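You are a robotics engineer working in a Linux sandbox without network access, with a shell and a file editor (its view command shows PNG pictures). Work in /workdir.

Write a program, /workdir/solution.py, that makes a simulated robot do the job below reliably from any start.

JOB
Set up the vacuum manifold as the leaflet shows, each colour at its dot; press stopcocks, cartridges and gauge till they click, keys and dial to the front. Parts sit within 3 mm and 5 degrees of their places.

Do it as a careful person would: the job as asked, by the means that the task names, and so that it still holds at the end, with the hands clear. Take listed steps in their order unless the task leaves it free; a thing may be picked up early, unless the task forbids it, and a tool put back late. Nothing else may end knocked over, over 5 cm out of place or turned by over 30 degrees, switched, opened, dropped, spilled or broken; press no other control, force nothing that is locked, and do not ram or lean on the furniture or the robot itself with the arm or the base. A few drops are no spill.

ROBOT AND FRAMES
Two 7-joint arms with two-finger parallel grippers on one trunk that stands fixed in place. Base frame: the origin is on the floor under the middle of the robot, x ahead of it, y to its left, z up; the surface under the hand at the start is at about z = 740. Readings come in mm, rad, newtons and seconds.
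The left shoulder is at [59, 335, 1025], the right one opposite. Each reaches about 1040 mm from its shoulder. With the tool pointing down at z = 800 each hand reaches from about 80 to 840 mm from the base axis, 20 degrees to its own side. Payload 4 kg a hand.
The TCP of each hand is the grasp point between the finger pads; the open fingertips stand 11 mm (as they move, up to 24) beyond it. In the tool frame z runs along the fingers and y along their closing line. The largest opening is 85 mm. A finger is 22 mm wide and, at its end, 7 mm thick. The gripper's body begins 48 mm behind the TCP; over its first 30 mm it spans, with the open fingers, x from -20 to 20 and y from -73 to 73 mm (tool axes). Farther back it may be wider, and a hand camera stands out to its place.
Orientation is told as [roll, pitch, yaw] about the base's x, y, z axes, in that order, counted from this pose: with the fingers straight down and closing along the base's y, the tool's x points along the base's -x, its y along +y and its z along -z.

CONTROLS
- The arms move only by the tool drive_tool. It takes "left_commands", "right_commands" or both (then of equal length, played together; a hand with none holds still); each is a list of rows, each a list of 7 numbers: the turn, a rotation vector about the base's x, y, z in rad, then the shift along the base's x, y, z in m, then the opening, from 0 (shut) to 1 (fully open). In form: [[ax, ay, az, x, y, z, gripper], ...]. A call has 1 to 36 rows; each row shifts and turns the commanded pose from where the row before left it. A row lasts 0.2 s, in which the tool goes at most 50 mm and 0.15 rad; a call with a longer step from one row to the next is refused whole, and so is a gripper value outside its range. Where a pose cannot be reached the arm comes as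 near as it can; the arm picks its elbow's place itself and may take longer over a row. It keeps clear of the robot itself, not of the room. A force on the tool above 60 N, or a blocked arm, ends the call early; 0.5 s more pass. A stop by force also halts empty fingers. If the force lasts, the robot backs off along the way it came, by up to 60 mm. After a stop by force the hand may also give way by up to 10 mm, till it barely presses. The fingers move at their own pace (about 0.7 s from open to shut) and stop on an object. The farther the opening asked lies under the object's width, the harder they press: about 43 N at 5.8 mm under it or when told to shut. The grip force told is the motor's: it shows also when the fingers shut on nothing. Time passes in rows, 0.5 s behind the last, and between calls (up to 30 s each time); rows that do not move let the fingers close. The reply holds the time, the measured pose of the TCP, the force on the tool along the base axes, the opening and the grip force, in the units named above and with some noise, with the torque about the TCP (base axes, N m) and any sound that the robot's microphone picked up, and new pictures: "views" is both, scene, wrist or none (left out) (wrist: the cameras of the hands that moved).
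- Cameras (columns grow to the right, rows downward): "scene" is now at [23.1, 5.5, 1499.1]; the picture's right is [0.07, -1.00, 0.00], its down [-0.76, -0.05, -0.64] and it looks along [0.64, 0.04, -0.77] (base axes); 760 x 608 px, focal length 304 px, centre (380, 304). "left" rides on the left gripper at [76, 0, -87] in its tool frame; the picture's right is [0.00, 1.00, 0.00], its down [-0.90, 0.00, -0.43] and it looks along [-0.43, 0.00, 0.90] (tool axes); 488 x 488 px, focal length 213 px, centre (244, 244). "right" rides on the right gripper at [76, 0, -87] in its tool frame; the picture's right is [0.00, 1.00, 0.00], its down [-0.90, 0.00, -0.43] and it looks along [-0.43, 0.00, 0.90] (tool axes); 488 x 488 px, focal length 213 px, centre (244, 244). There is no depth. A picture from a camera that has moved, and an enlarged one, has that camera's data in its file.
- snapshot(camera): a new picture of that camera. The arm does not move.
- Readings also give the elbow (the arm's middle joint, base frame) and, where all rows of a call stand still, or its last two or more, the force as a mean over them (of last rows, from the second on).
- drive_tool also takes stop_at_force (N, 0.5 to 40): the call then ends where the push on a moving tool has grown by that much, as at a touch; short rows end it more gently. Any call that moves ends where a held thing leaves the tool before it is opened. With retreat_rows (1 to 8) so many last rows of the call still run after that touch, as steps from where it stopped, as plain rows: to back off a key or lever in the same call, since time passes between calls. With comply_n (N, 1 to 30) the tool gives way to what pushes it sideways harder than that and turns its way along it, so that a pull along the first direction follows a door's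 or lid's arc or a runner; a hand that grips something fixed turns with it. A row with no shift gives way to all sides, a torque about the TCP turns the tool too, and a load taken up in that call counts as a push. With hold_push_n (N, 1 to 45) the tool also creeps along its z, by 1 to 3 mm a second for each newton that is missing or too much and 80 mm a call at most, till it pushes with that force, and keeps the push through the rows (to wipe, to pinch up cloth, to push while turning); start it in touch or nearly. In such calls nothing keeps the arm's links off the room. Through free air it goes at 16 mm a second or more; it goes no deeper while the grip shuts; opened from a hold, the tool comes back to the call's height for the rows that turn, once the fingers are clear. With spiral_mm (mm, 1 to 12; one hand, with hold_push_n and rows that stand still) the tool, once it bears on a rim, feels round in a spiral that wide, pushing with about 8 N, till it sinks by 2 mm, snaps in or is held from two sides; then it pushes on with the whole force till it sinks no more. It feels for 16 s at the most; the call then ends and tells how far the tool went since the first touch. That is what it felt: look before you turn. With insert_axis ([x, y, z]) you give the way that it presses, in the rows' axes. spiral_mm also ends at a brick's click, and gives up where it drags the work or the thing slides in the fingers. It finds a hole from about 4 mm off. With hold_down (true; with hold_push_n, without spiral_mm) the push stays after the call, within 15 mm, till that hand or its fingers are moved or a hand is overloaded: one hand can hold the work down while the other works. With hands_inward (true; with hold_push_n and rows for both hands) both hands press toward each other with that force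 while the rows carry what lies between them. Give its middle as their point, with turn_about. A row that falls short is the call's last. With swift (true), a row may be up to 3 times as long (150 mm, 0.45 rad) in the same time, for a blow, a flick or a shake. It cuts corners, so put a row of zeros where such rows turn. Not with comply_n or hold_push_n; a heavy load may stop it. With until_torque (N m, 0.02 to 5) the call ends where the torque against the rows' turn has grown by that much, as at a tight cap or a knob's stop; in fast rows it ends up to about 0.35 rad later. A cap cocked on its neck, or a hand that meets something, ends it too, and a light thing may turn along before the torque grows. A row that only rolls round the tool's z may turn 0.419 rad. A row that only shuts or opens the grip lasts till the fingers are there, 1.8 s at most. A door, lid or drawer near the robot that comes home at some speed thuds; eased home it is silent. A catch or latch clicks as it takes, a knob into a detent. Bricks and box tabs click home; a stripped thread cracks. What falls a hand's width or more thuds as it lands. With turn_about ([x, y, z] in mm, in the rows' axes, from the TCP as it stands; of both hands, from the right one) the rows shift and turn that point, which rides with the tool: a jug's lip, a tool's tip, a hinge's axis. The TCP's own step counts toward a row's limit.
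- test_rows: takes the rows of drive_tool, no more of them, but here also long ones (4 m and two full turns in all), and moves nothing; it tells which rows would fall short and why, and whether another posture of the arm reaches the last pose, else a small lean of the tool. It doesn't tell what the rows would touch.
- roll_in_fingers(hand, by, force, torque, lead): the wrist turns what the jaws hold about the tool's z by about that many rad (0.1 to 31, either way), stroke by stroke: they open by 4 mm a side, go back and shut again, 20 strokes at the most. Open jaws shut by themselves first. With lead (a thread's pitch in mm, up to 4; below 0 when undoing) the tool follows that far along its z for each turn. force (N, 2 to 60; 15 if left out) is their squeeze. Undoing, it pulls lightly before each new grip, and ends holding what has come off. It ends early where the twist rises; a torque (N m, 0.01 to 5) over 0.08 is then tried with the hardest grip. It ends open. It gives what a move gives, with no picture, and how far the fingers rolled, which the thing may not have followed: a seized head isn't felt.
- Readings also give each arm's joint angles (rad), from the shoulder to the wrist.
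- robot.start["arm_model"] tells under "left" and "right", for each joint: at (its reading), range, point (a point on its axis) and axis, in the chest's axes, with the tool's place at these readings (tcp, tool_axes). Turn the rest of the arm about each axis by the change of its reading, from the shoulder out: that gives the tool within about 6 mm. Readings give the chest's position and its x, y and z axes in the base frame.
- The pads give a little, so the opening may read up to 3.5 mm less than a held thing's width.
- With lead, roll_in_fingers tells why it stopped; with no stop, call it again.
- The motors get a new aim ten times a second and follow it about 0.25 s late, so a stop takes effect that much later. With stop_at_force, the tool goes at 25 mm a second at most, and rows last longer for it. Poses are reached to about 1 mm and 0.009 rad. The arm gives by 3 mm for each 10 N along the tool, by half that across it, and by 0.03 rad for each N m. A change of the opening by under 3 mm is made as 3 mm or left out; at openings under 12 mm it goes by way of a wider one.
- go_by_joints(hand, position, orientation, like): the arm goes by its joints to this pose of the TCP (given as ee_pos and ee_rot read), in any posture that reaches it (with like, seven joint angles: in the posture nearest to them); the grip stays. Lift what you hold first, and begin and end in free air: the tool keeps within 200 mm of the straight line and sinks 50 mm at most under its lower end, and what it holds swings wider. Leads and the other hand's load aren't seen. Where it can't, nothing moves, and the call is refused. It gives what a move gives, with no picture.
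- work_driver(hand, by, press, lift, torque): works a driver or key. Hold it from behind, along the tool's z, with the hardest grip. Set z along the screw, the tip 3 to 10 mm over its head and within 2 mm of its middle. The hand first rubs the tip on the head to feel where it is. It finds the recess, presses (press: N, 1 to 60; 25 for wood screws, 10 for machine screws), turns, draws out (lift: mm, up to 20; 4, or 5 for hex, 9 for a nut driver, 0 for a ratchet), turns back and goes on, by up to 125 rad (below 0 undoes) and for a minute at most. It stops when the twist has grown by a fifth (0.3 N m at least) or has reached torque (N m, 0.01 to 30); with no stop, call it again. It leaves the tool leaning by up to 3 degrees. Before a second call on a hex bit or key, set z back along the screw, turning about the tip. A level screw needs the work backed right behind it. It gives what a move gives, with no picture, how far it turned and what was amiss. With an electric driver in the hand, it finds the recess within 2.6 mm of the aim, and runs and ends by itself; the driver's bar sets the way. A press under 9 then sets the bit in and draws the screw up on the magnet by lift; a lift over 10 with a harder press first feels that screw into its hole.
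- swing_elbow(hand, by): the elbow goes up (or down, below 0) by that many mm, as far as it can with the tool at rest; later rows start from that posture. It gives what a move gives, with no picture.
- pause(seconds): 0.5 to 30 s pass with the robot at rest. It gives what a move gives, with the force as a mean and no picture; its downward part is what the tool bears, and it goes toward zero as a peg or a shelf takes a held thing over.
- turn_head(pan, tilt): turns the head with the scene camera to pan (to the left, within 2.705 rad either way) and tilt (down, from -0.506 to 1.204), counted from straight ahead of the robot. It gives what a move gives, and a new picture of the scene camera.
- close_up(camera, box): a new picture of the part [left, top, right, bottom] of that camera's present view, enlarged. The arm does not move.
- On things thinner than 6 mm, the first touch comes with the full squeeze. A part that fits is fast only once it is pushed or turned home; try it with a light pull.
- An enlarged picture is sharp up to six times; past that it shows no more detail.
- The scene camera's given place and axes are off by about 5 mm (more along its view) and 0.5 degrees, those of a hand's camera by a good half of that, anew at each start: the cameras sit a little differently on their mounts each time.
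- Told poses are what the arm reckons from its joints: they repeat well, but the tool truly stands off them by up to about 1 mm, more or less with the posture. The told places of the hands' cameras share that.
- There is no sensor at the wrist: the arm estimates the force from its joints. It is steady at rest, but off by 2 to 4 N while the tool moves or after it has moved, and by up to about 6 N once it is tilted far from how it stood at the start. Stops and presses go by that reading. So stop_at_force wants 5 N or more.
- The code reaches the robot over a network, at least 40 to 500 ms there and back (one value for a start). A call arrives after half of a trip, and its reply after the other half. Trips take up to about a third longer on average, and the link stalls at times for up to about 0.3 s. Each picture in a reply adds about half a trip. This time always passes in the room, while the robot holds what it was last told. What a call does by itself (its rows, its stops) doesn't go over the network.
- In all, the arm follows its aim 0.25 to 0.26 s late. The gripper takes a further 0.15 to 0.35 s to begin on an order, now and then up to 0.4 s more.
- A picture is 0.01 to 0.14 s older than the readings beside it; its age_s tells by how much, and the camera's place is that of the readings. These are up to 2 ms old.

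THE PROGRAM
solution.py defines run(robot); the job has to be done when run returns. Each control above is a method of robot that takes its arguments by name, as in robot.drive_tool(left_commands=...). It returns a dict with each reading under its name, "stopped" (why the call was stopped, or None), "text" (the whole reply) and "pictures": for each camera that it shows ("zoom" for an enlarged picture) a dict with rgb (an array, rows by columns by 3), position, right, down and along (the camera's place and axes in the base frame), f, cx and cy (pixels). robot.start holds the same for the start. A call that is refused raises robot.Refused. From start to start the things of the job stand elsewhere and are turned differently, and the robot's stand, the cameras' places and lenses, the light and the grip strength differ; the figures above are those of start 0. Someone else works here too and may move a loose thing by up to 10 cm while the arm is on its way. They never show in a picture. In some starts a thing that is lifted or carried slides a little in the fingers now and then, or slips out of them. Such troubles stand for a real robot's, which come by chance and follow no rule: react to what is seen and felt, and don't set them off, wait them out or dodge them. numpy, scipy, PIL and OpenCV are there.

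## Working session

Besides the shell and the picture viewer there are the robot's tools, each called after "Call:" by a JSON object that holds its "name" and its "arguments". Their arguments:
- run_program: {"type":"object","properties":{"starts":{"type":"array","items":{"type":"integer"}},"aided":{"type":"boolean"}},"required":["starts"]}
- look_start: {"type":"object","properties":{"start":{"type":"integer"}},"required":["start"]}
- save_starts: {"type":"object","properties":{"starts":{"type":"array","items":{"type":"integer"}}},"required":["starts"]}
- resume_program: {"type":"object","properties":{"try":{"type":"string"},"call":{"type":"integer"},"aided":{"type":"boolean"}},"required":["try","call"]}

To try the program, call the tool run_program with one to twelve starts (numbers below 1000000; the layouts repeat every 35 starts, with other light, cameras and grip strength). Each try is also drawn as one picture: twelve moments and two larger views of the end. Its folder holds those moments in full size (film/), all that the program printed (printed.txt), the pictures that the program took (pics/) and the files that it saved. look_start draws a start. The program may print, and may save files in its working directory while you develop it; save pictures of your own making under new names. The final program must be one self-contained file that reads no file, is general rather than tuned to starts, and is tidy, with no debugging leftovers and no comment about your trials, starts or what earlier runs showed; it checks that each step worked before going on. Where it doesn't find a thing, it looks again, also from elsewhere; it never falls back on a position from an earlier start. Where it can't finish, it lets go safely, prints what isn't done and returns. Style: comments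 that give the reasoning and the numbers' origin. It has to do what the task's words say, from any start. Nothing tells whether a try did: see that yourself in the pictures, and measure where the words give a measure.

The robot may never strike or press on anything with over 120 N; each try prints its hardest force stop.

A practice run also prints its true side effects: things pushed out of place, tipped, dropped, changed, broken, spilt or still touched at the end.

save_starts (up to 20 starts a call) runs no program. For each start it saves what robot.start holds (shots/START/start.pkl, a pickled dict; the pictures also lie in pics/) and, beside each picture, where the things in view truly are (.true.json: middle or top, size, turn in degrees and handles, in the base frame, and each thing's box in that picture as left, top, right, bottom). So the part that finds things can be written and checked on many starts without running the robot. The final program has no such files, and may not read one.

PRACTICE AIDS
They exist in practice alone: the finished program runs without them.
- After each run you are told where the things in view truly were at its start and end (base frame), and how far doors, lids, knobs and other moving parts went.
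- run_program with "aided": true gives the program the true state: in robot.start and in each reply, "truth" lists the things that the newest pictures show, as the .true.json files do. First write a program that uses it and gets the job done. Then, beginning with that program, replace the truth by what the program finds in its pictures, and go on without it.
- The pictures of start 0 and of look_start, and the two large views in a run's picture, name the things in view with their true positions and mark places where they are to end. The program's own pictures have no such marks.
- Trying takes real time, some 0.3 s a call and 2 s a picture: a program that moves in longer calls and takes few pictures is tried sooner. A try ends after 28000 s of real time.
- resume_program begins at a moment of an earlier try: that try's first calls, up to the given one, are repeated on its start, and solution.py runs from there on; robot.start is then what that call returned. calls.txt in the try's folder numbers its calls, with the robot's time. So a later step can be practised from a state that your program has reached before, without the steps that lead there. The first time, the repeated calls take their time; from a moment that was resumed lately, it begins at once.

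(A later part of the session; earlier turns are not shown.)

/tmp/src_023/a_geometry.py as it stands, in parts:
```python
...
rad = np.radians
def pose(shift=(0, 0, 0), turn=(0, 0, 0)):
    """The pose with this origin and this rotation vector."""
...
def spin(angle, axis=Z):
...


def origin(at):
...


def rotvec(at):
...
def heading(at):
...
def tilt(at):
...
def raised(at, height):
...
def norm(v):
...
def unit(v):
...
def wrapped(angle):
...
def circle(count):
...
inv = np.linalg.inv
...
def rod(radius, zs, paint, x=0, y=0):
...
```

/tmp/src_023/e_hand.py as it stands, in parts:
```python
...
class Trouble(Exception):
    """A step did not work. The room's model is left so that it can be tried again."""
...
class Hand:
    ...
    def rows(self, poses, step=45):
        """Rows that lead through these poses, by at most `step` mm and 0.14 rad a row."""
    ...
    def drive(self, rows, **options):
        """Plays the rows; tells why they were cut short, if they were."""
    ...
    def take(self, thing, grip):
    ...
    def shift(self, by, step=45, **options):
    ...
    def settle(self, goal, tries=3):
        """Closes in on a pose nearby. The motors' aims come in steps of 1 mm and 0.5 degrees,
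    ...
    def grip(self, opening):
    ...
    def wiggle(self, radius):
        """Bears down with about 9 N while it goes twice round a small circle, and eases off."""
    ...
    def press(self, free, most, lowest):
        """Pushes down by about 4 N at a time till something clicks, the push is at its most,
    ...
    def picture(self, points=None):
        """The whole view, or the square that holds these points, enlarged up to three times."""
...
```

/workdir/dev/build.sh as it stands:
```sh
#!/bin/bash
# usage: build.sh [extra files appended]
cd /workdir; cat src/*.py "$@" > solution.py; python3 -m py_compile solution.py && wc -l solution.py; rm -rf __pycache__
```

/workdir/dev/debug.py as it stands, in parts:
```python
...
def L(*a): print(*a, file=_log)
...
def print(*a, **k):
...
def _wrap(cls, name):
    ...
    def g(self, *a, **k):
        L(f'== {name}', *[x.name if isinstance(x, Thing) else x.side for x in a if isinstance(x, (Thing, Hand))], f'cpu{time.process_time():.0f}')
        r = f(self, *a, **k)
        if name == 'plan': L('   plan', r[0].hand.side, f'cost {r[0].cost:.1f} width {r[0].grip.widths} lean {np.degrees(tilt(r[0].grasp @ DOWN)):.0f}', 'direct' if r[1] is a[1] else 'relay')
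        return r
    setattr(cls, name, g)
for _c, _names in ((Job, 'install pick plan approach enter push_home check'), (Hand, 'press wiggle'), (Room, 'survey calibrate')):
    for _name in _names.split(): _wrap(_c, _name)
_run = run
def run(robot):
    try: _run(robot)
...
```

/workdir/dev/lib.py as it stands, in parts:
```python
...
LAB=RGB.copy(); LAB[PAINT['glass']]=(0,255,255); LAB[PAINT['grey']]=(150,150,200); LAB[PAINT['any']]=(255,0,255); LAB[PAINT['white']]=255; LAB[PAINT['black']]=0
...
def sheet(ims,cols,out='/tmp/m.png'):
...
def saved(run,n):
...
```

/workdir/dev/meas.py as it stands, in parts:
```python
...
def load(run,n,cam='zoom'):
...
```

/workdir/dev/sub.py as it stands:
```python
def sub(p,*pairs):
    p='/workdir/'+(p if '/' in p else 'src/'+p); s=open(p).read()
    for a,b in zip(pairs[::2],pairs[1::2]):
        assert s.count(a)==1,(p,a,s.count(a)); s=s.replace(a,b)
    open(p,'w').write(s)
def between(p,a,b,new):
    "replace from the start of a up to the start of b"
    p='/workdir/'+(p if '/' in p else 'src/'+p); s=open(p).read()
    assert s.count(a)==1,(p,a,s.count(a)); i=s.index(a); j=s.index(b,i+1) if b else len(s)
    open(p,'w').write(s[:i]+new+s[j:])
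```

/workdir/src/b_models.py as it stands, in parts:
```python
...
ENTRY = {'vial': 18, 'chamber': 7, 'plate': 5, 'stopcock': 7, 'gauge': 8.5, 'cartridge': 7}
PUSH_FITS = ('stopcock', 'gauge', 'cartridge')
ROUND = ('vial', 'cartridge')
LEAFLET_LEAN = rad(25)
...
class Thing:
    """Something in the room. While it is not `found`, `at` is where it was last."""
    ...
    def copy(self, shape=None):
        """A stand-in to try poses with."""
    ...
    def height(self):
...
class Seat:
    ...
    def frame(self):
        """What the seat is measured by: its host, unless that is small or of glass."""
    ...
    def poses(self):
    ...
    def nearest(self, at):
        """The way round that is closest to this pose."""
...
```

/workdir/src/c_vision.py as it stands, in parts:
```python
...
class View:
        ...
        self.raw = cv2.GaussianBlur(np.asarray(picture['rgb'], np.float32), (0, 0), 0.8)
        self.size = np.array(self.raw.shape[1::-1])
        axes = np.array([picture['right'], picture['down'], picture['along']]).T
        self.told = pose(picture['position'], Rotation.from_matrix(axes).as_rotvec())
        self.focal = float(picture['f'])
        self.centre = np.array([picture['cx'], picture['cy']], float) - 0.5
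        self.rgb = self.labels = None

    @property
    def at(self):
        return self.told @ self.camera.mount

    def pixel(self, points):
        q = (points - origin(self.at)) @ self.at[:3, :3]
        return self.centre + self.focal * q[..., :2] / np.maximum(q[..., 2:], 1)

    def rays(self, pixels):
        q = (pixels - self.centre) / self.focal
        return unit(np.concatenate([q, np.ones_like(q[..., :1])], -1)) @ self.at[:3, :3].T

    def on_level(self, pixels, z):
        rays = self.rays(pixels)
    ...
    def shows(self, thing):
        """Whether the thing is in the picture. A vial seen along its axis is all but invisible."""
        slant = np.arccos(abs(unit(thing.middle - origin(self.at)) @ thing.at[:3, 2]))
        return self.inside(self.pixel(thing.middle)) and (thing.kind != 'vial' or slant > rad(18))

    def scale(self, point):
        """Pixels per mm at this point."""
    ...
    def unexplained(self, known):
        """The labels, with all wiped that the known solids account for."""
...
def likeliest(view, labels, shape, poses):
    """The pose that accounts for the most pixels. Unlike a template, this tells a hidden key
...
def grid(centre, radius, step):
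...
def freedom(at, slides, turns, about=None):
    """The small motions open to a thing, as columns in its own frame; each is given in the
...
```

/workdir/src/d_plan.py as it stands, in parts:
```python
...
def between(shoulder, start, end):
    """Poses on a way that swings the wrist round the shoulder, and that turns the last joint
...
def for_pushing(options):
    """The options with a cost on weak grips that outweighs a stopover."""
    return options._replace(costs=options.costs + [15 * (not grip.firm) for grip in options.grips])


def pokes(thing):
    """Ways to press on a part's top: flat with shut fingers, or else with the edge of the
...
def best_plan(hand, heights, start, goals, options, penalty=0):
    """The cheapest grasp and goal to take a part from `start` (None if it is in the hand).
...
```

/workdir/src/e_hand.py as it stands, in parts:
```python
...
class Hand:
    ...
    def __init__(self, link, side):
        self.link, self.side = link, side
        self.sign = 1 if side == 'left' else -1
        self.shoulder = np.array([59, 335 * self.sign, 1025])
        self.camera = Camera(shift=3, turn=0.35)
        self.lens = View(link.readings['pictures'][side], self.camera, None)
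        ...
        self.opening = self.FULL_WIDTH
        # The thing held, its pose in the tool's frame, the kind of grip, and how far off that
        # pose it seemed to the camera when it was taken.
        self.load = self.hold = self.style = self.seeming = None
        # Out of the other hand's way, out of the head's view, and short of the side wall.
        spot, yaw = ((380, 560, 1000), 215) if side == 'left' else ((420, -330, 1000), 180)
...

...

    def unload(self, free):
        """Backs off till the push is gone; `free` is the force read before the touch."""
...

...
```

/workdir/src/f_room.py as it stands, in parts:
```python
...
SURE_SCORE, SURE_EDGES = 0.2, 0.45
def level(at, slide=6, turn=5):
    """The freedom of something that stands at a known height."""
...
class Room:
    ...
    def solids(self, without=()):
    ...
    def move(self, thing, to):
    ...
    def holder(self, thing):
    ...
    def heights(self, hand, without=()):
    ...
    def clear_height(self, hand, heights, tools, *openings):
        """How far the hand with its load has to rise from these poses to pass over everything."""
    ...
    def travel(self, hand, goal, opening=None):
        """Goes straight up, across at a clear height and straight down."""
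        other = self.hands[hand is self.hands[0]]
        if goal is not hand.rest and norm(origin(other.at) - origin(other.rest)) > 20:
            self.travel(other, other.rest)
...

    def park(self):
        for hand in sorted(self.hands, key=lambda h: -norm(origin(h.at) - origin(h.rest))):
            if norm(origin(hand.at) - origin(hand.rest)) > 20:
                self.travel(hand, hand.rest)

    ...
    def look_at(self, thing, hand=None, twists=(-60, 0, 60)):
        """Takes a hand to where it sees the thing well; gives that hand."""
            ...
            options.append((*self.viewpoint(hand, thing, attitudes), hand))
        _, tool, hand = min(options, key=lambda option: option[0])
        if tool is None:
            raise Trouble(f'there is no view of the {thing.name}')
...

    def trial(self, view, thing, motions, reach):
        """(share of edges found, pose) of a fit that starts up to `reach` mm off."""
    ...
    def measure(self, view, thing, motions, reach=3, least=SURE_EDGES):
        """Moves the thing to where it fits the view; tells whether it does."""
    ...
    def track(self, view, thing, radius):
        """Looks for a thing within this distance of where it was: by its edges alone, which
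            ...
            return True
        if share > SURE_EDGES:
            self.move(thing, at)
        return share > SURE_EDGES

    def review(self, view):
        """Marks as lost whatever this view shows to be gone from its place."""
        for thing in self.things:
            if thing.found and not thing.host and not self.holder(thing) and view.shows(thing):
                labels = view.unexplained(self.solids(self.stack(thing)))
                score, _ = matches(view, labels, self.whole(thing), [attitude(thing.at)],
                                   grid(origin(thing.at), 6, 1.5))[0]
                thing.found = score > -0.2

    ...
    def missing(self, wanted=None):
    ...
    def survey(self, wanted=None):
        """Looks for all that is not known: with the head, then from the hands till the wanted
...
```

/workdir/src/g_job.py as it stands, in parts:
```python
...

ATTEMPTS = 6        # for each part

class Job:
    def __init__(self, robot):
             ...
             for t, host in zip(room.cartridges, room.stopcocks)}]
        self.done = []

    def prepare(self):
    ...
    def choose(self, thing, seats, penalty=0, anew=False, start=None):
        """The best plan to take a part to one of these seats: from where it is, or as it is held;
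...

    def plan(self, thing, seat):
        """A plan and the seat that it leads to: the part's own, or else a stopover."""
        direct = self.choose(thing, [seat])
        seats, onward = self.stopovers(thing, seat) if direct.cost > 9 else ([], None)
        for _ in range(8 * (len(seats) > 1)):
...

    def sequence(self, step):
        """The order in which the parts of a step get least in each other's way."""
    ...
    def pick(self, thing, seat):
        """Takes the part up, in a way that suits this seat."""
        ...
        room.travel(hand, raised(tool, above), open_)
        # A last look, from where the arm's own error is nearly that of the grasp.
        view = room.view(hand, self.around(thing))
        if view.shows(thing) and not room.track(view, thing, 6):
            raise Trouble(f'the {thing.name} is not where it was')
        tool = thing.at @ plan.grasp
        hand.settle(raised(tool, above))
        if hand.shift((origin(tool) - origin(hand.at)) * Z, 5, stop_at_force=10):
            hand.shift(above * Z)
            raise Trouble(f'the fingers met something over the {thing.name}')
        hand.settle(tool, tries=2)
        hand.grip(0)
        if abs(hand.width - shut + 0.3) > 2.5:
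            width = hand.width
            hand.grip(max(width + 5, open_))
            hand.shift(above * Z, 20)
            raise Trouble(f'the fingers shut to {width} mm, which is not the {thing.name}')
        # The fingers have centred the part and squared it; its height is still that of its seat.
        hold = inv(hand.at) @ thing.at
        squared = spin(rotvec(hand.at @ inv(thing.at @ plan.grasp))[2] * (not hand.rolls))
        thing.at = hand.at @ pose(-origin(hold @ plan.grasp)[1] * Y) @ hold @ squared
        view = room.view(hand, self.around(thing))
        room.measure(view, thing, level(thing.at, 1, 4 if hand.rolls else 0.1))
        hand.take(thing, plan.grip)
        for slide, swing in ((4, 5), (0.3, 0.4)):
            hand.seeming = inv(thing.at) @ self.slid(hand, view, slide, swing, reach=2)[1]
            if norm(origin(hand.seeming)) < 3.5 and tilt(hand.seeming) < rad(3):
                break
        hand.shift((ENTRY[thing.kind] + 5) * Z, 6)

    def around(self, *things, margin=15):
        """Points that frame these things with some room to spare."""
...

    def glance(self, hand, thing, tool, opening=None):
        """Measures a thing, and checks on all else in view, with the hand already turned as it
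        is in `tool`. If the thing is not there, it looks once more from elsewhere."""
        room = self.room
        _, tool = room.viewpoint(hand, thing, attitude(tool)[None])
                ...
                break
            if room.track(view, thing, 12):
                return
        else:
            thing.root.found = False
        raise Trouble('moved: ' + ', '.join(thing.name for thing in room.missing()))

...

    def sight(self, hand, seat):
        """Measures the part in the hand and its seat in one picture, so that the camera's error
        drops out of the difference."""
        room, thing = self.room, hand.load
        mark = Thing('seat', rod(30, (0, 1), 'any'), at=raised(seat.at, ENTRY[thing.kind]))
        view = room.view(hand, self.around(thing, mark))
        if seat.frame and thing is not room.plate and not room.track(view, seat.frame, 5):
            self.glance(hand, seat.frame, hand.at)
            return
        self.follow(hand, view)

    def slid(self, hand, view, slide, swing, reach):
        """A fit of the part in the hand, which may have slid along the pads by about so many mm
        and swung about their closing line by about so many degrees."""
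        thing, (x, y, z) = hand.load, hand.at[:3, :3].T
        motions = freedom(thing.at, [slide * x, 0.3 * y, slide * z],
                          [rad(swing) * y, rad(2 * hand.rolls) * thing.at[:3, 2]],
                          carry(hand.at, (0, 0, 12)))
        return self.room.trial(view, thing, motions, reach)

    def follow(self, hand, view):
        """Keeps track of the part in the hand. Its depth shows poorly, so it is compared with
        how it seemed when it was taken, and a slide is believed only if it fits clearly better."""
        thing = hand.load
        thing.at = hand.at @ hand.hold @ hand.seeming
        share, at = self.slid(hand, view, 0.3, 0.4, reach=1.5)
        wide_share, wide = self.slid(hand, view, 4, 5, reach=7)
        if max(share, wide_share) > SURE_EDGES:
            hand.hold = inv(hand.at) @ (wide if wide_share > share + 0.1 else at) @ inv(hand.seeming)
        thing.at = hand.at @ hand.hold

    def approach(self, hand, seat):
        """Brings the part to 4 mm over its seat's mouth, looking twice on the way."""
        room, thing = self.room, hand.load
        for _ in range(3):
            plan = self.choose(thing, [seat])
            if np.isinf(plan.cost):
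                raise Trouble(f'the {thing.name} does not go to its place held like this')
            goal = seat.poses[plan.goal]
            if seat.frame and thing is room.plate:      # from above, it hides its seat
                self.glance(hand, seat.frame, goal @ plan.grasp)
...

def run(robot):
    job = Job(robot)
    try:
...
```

View /tmp/m.png

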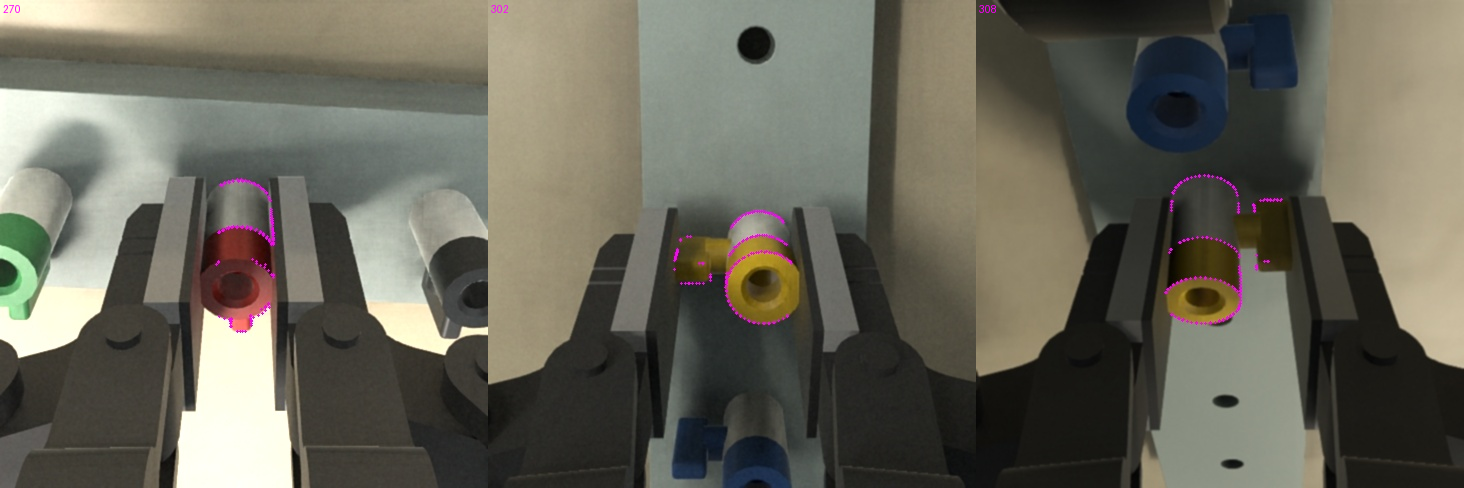

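```bash
cd /workdir; python3 - <<'EOF'
exec(open('/workdir/dev/sub.py').read())
sub('d_plan.py','[15 * (not','[11 * (not')
sub('b_models.py','''PUSH_FITS = ('stopcock', 'gauge', 'cartridge')
''','''PUSH_FITS = {'stopcock': 1.2, 'gauge': 1.2, 'cartridge': 3.3}   # how proud each stands till it clicks
''')
sub('c_vision.py','''        """Whether the thing is in the picture. A vial seen along its axis is all but invisible."""
        slant = np.arccos(abs(unit(thing.middle - origin(self.at)) @ thing.at[:3, 2]))
        return self.inside(self.pixel(thing.middle)) and (thing.kind != 'vial' or slant > rad(18))
''','''        """Whether the thing can be measured here. A vial seen along its axis is all but invisible,
        and from close by the chamber shows one end only, through its own glass."""
        sight = thing.middle - origin(self.at)
        if thing.kind == 'vial' and abs(unit(sight) @ thing.at[:3, 2]) > np.cos(rad(18)):
            return False
        return self.inside(self.pixel(thing.middle)) and (thing.kind != 'chamber' or norm(sight) > 180)
''')
sub('e_hand.py','''        # The thing held, its pose in the tool's frame, the kind of grip, and how far off that
        # pose it seemed to the camera when it was taken.
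        self.load = self.hold = self.style = self.seeming = None
''','''        # The thing held, its pose in the tool's frame, and the kind of grip.
        self.load = self.hold = self.style = None
''','''    def unload(self, free):''','''    def sink(self, height):
        """Goes down till it bears with 8 N on something that is expected at about this height.
        The stop makes the arm give way, so that it is left with no load, sideways or down."""
        way = pose(np.outer([self.at[2, 3], min(self.at[2, 3], height + 10), height - 12], Z))
        if not self.drive(self.rows(way[:2], 5) + self.rows(way[1:], 2), stop_at_force=8):
            self.shift((self.at[2, 3] - height + 12) * Z, 8)

    def unload(self, free):''')
sub('f_room.py','''        if share > SURE_EDGES:
            self.move(thing, at)
        return share > SURE_EDGES

    def review''','''        if share > SURE_EDGES:
            self.move(thing, at)
        return share > SURE_EDGES

    def find_key(self, view, stopcock):
        """A stopcock fits well whichever way its small key points, so that is looked for apart."""
        labels = view.unexplained(self.solids([stopcock]))
        stopcock.at = likeliest(view, labels, stopcock.shape, stopcock.at @ spin(circle(36)))
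        self.measure(view, stopcock, level(stopcock.at, 1, 8), reach=2)

    def review''')
between('g_job.py','''        # A last look, from where''','''    def around(self''','''        # A last look, from where the arm's own error is nearly that of the grasp.
        view = room.view(hand, self.around(thing))
        if view.shows(thing) and not room.track(view, thing, 6):
            raise Trouble(f'the {thing.name} is not where it was')
        tool = thing.at @ plan.grasp
        hand.settle(raised(tool, above))
        if hand.shift((origin(tool) - origin(hand.at)) * Z, 5, stop_at_force=10):
            hand.shift(above * Z)
            raise Trouble(f'the fingers met something over the {thing.name}')
        hand.settle(tool, tries=2)
        hand.grip(0)
        if abs(hand.width - shut + 0.3) > 2.5:
            width = hand.width
            hand.grip(max(width + 5, open_))
            hand.shift(above * Z, 20)
            raise Trouble(f'the fingers shut to {width} mm, which is not the {thing.name}')
        # The fingers have centred the part and squared it; its height is still that of its seat.
        hold = inv(hand.at) @ thing.at
        squared = spin(rotvec(hand.at @ inv(thing.at @ plan.grasp))[2] * (not hand.rolls))
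        thing.at = hand.at @ pose(-origin(hold @ plan.grasp)[1] * Y) @ hold @ squared
        view = room.view(hand, self.around(thing))
        if view.shows(thing):
            room.measure(view, thing, level(thing.at, 1, 4 if hand.rolls else 0.1))
        hand.take(thing, plan.grip)
        hand.shift((ENTRY[thing.kind] + 5) * Z, 6)

''')
sub('g_job.py','''            if room.track(view, thing, 12):
                return
''','''            if room.track(view, thing, 12):
                if thing.kind == 'stopcock':
                    room.find_key(view, thing)
                return
''','''    def plan(self, thing, seat):
        """A plan and the seat that it leads to: the part's own, or else a stopover."""
        direct = self.choose(thing, [seat])
''','''    def plan(self, thing, seat, doubt=0):
        """A plan and the seat that it leads to: the part's own, or else a stopover.
        `doubt` adds to the cost of going straight there."""
        direct = self.choose(thing, [seat])
        direct = direct._replace(cost=direct.cost + doubt)
''','''        self.done = []
''','''        self.clicked, self.done = set(), []
''')
between('g_job.py','''    def sight(self, hand, seat):''','''def run(robot):''','''    def sight(self, hand, seat):
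        """Measures the seat from over it, where the camera's error is that which it had in
        measuring the part. Gives the view, if it showed the seat."""
        room, thing = self.room, hand.load
        mark = Thing('seat', rod(30, (0, 1), 'any'), at=raised(seat.at, ENTRY[thing.kind]))
        view = room.view(hand, self.around(thing, mark))
        if not seat.frame or thing is room.plate or room.track(view, seat.frame, 5):
            return view
        self.glance(hand, seat.frame, hand.at)

    def approach(self, hand, seat, aside):
        """Brings the part over its seat, `aside` mm toward the seat's back."""
        room, thing = self.room, hand.load
        for _ in range(3):
            plan = self.choose(thing, [seat])
            if np.isinf(plan.cost):
                raise Trouble(f'the {thing.name} does not go to its place held like this')
            tool = pose(aside * seat.at[:3, 1]) @ seat.poses[plan.goal] @ plan.grasp
            if seat.frame and thing is room.plate:      # from above, it hides its seat
                self.glance(hand, seat.frame, tool)
            before = seat.at
            room.travel(hand, raised(tool, room.clear_height(hand, room.heights(hand), tool)))
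            if self.sight(hand, seat) and norm(origin(seat.at) - origin(before)) < 8:
                return
        raise Trouble(f'the place of the {thing.name} keeps moving')

    def on_rim(self, hand, seat, aside=0):
        """The tool's pose when the part just touches its seat's mouth."""
        thing = hand.load
        offset = ENTRY[thing.kind] * Z * bool(seat.host) + aside * seat.at[:3, 1]
        return pose(offset) @ seat.nearest(thing.at) @ inv(hand.hold)

    def feel(self, hand, seat, aside):
        """Sets the part on the rim beside its seat's mouth. That tells how far it has slid down
        in the fingers, which the camera sees poorly. Tells whether the rim was there."""
        tool = self.on_rim(hand, seat, aside)
        hand.settle(raised(tool, hand.at[2, 3] - tool[2, 3]), tries=2)
        hand.sink(tool[2, 3])
        slide = hand.at[2, 3] - tool[2, 3]
        met = -3 < slide < 15
        if met:
            # Nothing slides up by itself; a lower touch is the mouth's taper.
            hand.hold = inv(hand.at) @ raised(hand.at @ hand.hold, -max(slide, -1))
        return met

    def follow(self, hand, view):
        """Measures the part in the hand, whose height has been felt. It may also have slid
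        sideways along the pads, or swung about their closing line; either is believed only
        where it fits clearly better. Tells whether the part sits about as was thought."""
        thing, closing = hand.load, hand.at[:3, 1]
        if not view.shows(thing):
            return True
        trials = [self.room.trial(view, thing, freedom(
            thing.at, [slide * np.cross(closing, Z), 0.3 * closing],
            [rad(swing) * closing, rad(2 * hand.rolls) * Z]), reach)
            for slide, swing, reach in ((0.5, 0.3, 1.5), (4, 0.3, 6), (4, 5, 7))]
        best = max(share for share, _ in trials)
        if best < 0.55:
            return True
        at = next(at for share, at in trials if share > best - 0.1)
        change, hand.hold, thing.at = inv(thing.at) @ at, inv(hand.at) @ at, at
        return norm(origin(change)) < 3 and tilt(change) < rad(2)

    def line_up(self, hand, seat):
        """Brings the part to just over its seat's mouth, with its place in the hand made sure."""
        # 5.5 mm aside, a tip is 4 mm from both the mouth and the outside of the narrowest rim.
        for aside in (5.5, -5.5, 5.5):
            self.approach(hand, seat, aside)
            clicks, met = self.link.clicks, self.feel(hand, seat, aside)
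            if self.link.clicks > clicks:
                return      # it was off by as much, and has gone in
            hand.shift(max(self.on_rim(hand, seat)[2, 3] - hand.at[2, 3] + 4, 4) * Z, 4)
            view = self.sight(hand, seat)
            if view and self.follow(hand, view) and met:
                return
        raise Trouble(f'the {hand.load.name} does not meet the rim of its place')

    def enter(self, hand, seat):
        """Lowers the part into its seat, and feels round where it catches on the rim."""
        thing, firm, clicks = hand.load, hand.style.firm, self.link.clicks
        tool, entry = self.on_rim(hand, seat), ENTRY[thing.kind]
        rim = tool[2, 3]
        # A tip sticks up to 2 mm deep in a socket's tapered mouth; too deep, it is outside.
        least, most = (2.6, entry - PUSH_FITS[thing.kind] + 2.2) if seat.clicks else (entry - 1.7, entry + 3)

        def inside():
            return self.link.clicks > clicks or least < rim - hand.at[2, 3] < most

        # In a weak grip the part would swing if its tip were dragged over the rim, so it is set
        # down at one spot after another.
        for offset in grid(3 * Z, 3.3, 1.5):
            hand.settle(pose(offset) @ tool)
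            free = hand.force
            hand.sink(rim - entry)
            if firm or hand.at[2, 3] < rim - 0.5:
                break
            hand.shift(3 * Z)
        if not inside():
            hand.wiggle(1.5 if firm else 2.5)
        if firm and not inside():
            hand.shift((0, 0, 0), hold_push_n=10, spiral_mm=4, insert_axis=[0, 0, -1])
            hand.unload(free)
            hand.sink(rim - entry)
        if not inside():
            hand.shift((entry + 5) * Z, 4)
            raise Trouble(f'the {thing.name} does not go in')
        if seat.clicks and self.link.clicks == clicks:
            # The pads slip at about 30 N, and a part in a weak grip tips over much sooner.
            hand.press(free, 26 if firm else 12, rim - entry - 3)

    def place(self, hand, seat):
        """Puts the part in, pressed as hard as the grip allows, and lets go."""
        thing, clicks = hand.load, self.link.clicks
        if not seat.host:
            self.approach(hand, seat, 0)
            hand.sink(self.on_rim(hand, seat)[2, 3])
        else:
            self.line_up(hand, seat)
            if self.link.clicks == clicks:
                self.enter(hand, seat)
        if seat.clicks and self.link.clicks > clicks:
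            self.clicked.add(thing)
        hand.load, thing.host, thing.at = None, seat.host, seat.nearest(thing.at)
        if thing.kind == 'chamber' and seat.host:
            thing.at = seat.at      # it is the same both ways round; the plate's seat is not
        hand.grip(hand.style.widths[1])
        hand.shift(max(self.room.clear_height(hand, self.room.heights(hand), hand.at), 10) * Z, 12)

    def push_home(self, thing, seat):
        """Presses on the part's top with the fingertips till it clicks."""
        room = self.room
        plan = min((best_plan(hand, room.heights(hand, [thing]), None, seat.at[None], pokes(thing))
                    for hand in room.hands), key=lambda plan: plan.cost + plan.hand.resting)
        if np.isinf(plan.cost):
            raise Trouble(f'there is no way to press on the {thing.name}')
        hand = plan.hand
        room.travel(hand, raised(seat.at @ plan.grasp, 20), plan.grip.widths[0])
        if not room.track(room.view(hand, self.around(thing, margin=40)), seat.frame, 5):
            raise Trouble(f'the {seat.frame.name} is not where it was')
        tool = seat.at @ plan.grasp
        hand.settle(raised(tool, 12))
        free, clicks = hand.force, self.link.clicks
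        hand.sink(tool[2, 3])
        if self.link.clicks == clicks:
            hand.press(free, 50, tool[2, 3] - 4)    # push fits take 45 N at the most
        hand.shift(20 * Z, 10)
        if self.link.clicks == clicks:
            raise Trouble(f'the {thing.name} does not click')
        self.clicked.add(thing)

    def check(self, thing, seat):
        """Measures how the part sits, if need be from a second side. Tells whether that is
        within the job's 3 mm and 5 degrees; a part that isn't there at all is marked as lost."""
        room, error = self.room, None
        for twists in ((-60, 0, 60), (-100, 100)):
            view = room.view(room.look_at(thing, twists=twists), self.around(thing))
            if not room.track(view, seat.frame, 5):
                self.glance(room.working_hand, seat.frame)
                continue
            loose = freedom(thing.at, [0.5 * X, 0.5 * Y, 3 * Z], rad([2 * X, 2 * Y, 5 * Z]))
            share, at = room.trial(view, thing, loose, reach=4)
            if share > SURE_EDGES:
                error = inv(seat.nearest(at)) @ at
                # The height shows poorly through glass; it has been felt, or told by the click.
                if (norm(origin(error) * (1, 1, 0.4)) < 3
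                        and (tilt(error) if thing.kind in ROUND else norm(rotvec(error))) < rad(5)):
                    return True
        if error is None:
            thing.found, thing.host = False, None
            self.clicked.discard(thing)
        return False

    def install(self, thing, seat):
        room, misses = self.room, 0
        for _ in range(ATTEMPTS):
            try:
                if room.missing():
                    room.survey()
                if thing.host is not seat.host:
                    if not room.holder(thing):
                        misses = 0
                        self.pick(thing, seat)
                    # After two misses the part is set down and taken anew, to get a better hold.
                    plan, bound = self.plan(thing, seat, doubt=50 * (misses > 1))
                    misses += 1
                    self.place(plan.hand, bound)
                if thing.host is seat.host:
                    if seat.clicks and thing not in self.clicked:
                        self.check(thing, seat)
                        if thing.found:
                            self.push_home(thing, seat)
                    if thing.found and self.check(thing, seat):
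                        return
                    raise Trouble(f'the {thing.name} does not sit right')
            except Trouble as trouble:
                print(trouble)
        raise Trouble(f'gave up on the {thing.name}')

    def work(self):
        self.prepare()
        for step in self.steps:
            for thing in self.sequence(step):
                self.install(thing, step[thing])
                self.done.append(thing)


''')
sub('g_job.py','ATTEMPTS = 6 ','ATTEMPTS = 9 ','''    def glance(self, hand, thing, tool, opening=None):
        """Measures a thing, and checks on all else in view, with the hand already turned as it
        is in `tool`. If the thing is not there, it looks once more from elsewhere."""
''','''    def glance(self, hand, thing, tool, opening=None):
        """Measures a thing, and checks on all else in view, with the hand already turned as it
        is in `tool`. If the thing is not there, it looks once more from elsewhere."""
''','''            view = room.view(room.look_at(thing, twists=twists), self.around(thing))
            if not room.track(view, seat.frame, 5):
                self.glance(room.working_hand, seat.frame)
''','''            hand = room.look_at(thing, twists=twists)
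            view = room.view(hand, self.around(thing))
            if not room.track(view, seat.frame, 5):
                self.glance(hand, seat.frame, hand.at)
''')
sub('e_hand.py','''    @property
    def shape(self):''','''    @property
    def resting(self):
        return norm(origin(self.at) - origin(self.rest)) < 20

    @property
    def shape(self):''')
sub('f_room.py','''and norm(origin(other.at) - origin(other.rest)) > 20:''','''and not other.resting:''',
'''        for hand in sorted(self.hands, key=lambda h: -norm(origin(h.at) - origin(h.rest))):
            if norm(origin(hand.at) - origin(hand.rest)) > 20:
''','''        for hand in self.hands:
            if not hand.resting:
''','''        _, tool, hand = min(options, key=lambda option: option[0])
''','''        _, tool, hand = min(options, key=lambda option: option[0] + 2 * option[2].resting)
''')
sub('dev/debug.py',"'install pick plan approach enter push_home check'","'install pick plan approach feel enter push_home check'",
'''        if name == 'plan':''','''        if name == 'check': L('   check', r)
        if name == 'plan':''',
'''_run = run
''','''_on_rim = Job.on_rim
def _rim(self, hand, seat, aside=0):
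    t = _on_rim(self, hand, seat, aside); L('   rim', origin(t).round(1)); return t
Job.on_rim = _rim
_run = run
''')
EOF
cat > dev/tkey.py <<'EOF'
from lib import *
import re,os
os.chdir('/workdir')
for run in sys.argv[1:]:
    txt=open(f'runs/{run}/log.txt').read()
    for m in re.finditer(r"^(\d+) snapshot.*\n((?:   .*\n)+)",txt,re.M):
        f=re.findall(r'fit (\w+ stopcock) q([\d.]+).* at \[(.*?)\] (\S+) .* yaw (\S+)',m[2])
        if not f: continue
        name,q,p,h,e=f[-1]; v,room=saved(run,int(m[1])); t=room.by[name]; true=float(h)-float(e); out=[]
        for turn in (0,35,-90,170):
            t.at=pose(np.array(p.split(),float),rad(true+turn)*Z); room.track(v,t,12); room.find_key(v,t)
            out.append(round(float(np.degrees(wrapped(heading(t.at)-rad(true))))))
        print(run,m[1],name,q,'was',e,'now',out,f'scale {v.scale(t.middle):.1f}')
EOF
python3 dev/tkey.py 023_start4 023_start7 023_start3 023_start9
```

```text
023_start4 188 red stopcock 0.84 was -0 now [0, 0, 0, 0] scale 1.3
023_start4 220 green stopcock 0.78 was -0 now [0, 0, 0, 0] scale 1.3
023_start4 274 yellow stopcock 0.80 was 4 now [-3, 4, 4, 4] scale 1.3
023_start4 303 blue stopcock 0.92 was -2 now [-2, -2, -2, -2] scale 1.1
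023_start4 331 blue stopcock 0.61 was -37 now [-2, -2, -2, -2] scale 1.3
023_start4 338 blue stopcock 0.49 was -33 now [-2, -2, -2, -2] scale 1.3
023_start4 346 blue stopcock 0.61 was -36 now [-2, -2, -2, -2] scale 1.3
023_start4 353 blue stopcock 0.59 was -41 now [-2, -2, -2, -2] scale 1.3
023_start4 360 blue stopcock 0.61 was -42 now [-2, -2, -2, -2] scale 1.3
023_start7 177 green stopcock 0.93 was 0 now [0, 0, 0, 0] scale 1.3
023_start7 200 red stopcock 0.93 was 0 now [0, 0, 0, 0] scale 1.4
023_start7 260 yellow stopcock 0.79 was -0 now [0, 0, 0, 0] scale 1.2
023_start7 290 blue stopcock 0.91 was -3 now [-3, -3, -3, -3] scale 1.3
023_start7 313 blue stopcock 0.79 was 0 now [0, 0, 0, 0] scale 1.3
023_start3 222 red stopcock 0.93 was -0 now [0, 0, 0, 0] scale 1.3
023_start3 242 green stopcock 0.84 was -0 now [52, 36, -90, 170] scale 1.3
023_start3 294 yellow stopcock 0.89 was 2 now [2, 2, 2, 2] scale 1.3
023_start3 322 blue stopcock 0.89 was -3 now [-3, -3, -3, -3] scale 1.3
023_start3 345 blue stopcock 0.87 was -1 now [47, 48, -85, 178] scale 1.3
023_start9 184 green stopcock 0.75 was -2 now [-2, -2, -2, -2] scale 1.4
023_start9 207 red stopcock 0.87 was -1 now [-1, -1, -1, -1] scale 1.4
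023_start9 252 yellow stopcock 0.81 was -1 now [-1, -1, -1, -1] scale 1.5
023_start9 286 blue stopcock 0.92 was -2 now [-2, -2, -2, -2] scale 1.4
023_start9 311 blue stopcock 0.88 was -0 now [0, 0, 0, 0] scale 1.4
```

```bash
cd /workdir; cat > /tmp/d.py <<'EOF'
import sys; sys.path.insert(0,'/workdir/dev')
from lib import *
ims=[]
for n,name in ((242,'green stopcock'),(345,'blue stopcock')):
    v,room=saved('023_start3',n); t=room.by[name]; room.track(v,t,12)
    p=v.pixel(t.middle).astype(int); c=np.s_[max(p[1]-60,0):p[1]+60,p[0]-60:p[0]+60]; print(p,t.known,t.host.name)
    lab=v.unexplained(room.solids([t]))
    ims+=[cv2.resize(x[c].astype(np.uint8),None,fx=3,fy=3,interpolation=0) for x in (np.clip(v.rgb,0,255),LAB[lab])]
sheet(ims,4)
EOF
python3 /tmp/d.py
```

```text
[241 254] True rack
[239 254] True rack
```

View /tmp/m.png

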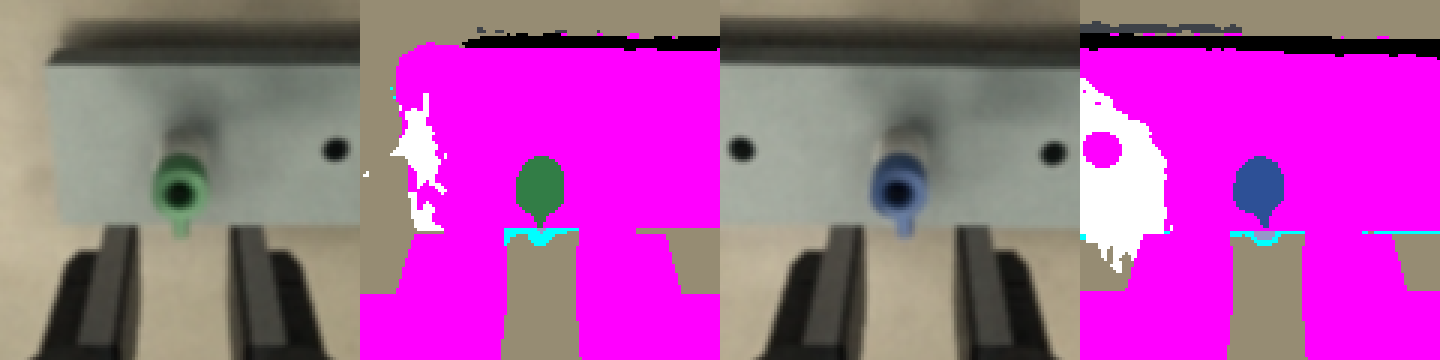

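```bash
cd /workdir; python3 - <<'EOF'
exec(open('/workdir/dev/sub.py').read())
between('f_room.py','    def find_key(self','    def review(','''    def find_key(self, view, stopcock):
        """A stopcock fits fairly well whichever way its small key points, so all ways are tried."""
        share, turned = self.trial(view, stopcock, level(stopcock.at), 2)[0], stopcock.copy()
        turned.at = likeliest(view, view.labels, stopcock.shape, stopcock.at @ spin(circle(36)))
        before, stopcock.at = stopcock.at, turned.at
        if not self.measure(view, stopcock, level(stopcock.at), 2, least=share + 0.07):
            stopcock.at = before

''')
sub('f_room.py','''        share, turned = self.trial(view, stopcock, level(stopcock.at), 2)[0], stopcock.copy()
        turned.at = likeliest(view, view.labels, stopcock.shape, stopcock.at @ spin(circle(36)))
        before, stopcock.at = stopcock.at, turned.at
''','''        share, before = self.trial(view, stopcock, level(stopcock.at), 2)
        stopcock.at = likeliest(view, view.labels, stopcock.shape, before @ spin(circle(36)))
''')
EOF
python3 dev/tkey.py 023_start4 023_start3 023_start9 | cut -d' ' -f2,3,5- | tr '\n' ';'; dev/build.sh dev/debug.py
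```

```text
188 red 0.84 was -0 now [0, 0, 0, 0] scale 1.3;220 green 0.78 was -0 now [0, 0, 0, 0] scale 1.3;274 yellow 0.80 was 4 now [4, 42, 4, 4] scale 1.3;303 blue 0.92 was -2 now [-2, -2, -2, -2] scale 1.1;331 blue 0.61 was -37 now [-2, -2, -2, -2] scale 1.3;338 blue 0.49 was -33 now [-2, -2, -2, -2] scale 1.3;346 blue 0.61 was -36 now [-2, -2, -2, -2] scale 1.3;353 blue 0.59 was -41 now [-2, -2, -2, -3] scale 1.3;360 blue 0.61 was -42 now [-2, -2, -2, -2] scale 1.3;222 red 0.93 was -0 now [0, 0, 0, 0] scale 1.3;242 green 0.84 was -0 now [0, -1, 0, 0] scale 1.3;294 yellow 0.89 was 2 now [2, 2, 2, 2] scale 1.3;322 blue 0.89 was -3 now [-3, -4, -3, -4] scale 1.3;345 blue 0.87 was -1 now [-1, -1, -1, -1] scale 1.3;184 green 0.75 was -2 now [-2, -2, -2, -2] scale 1.4;207 red 0.87 was -1 now [-1, -1, -1, -1] scale 1.4;252 yellow 0.81 was -1 now [-1, -1, -1, -1] scale 1.5;286 blue 0.92 was -2 now [-2, -2, -2, -2] scale 1.4;311 blue 0.88 was -0 now [0, 0, 0, 0] scale 1.4;1866 solution.py
```

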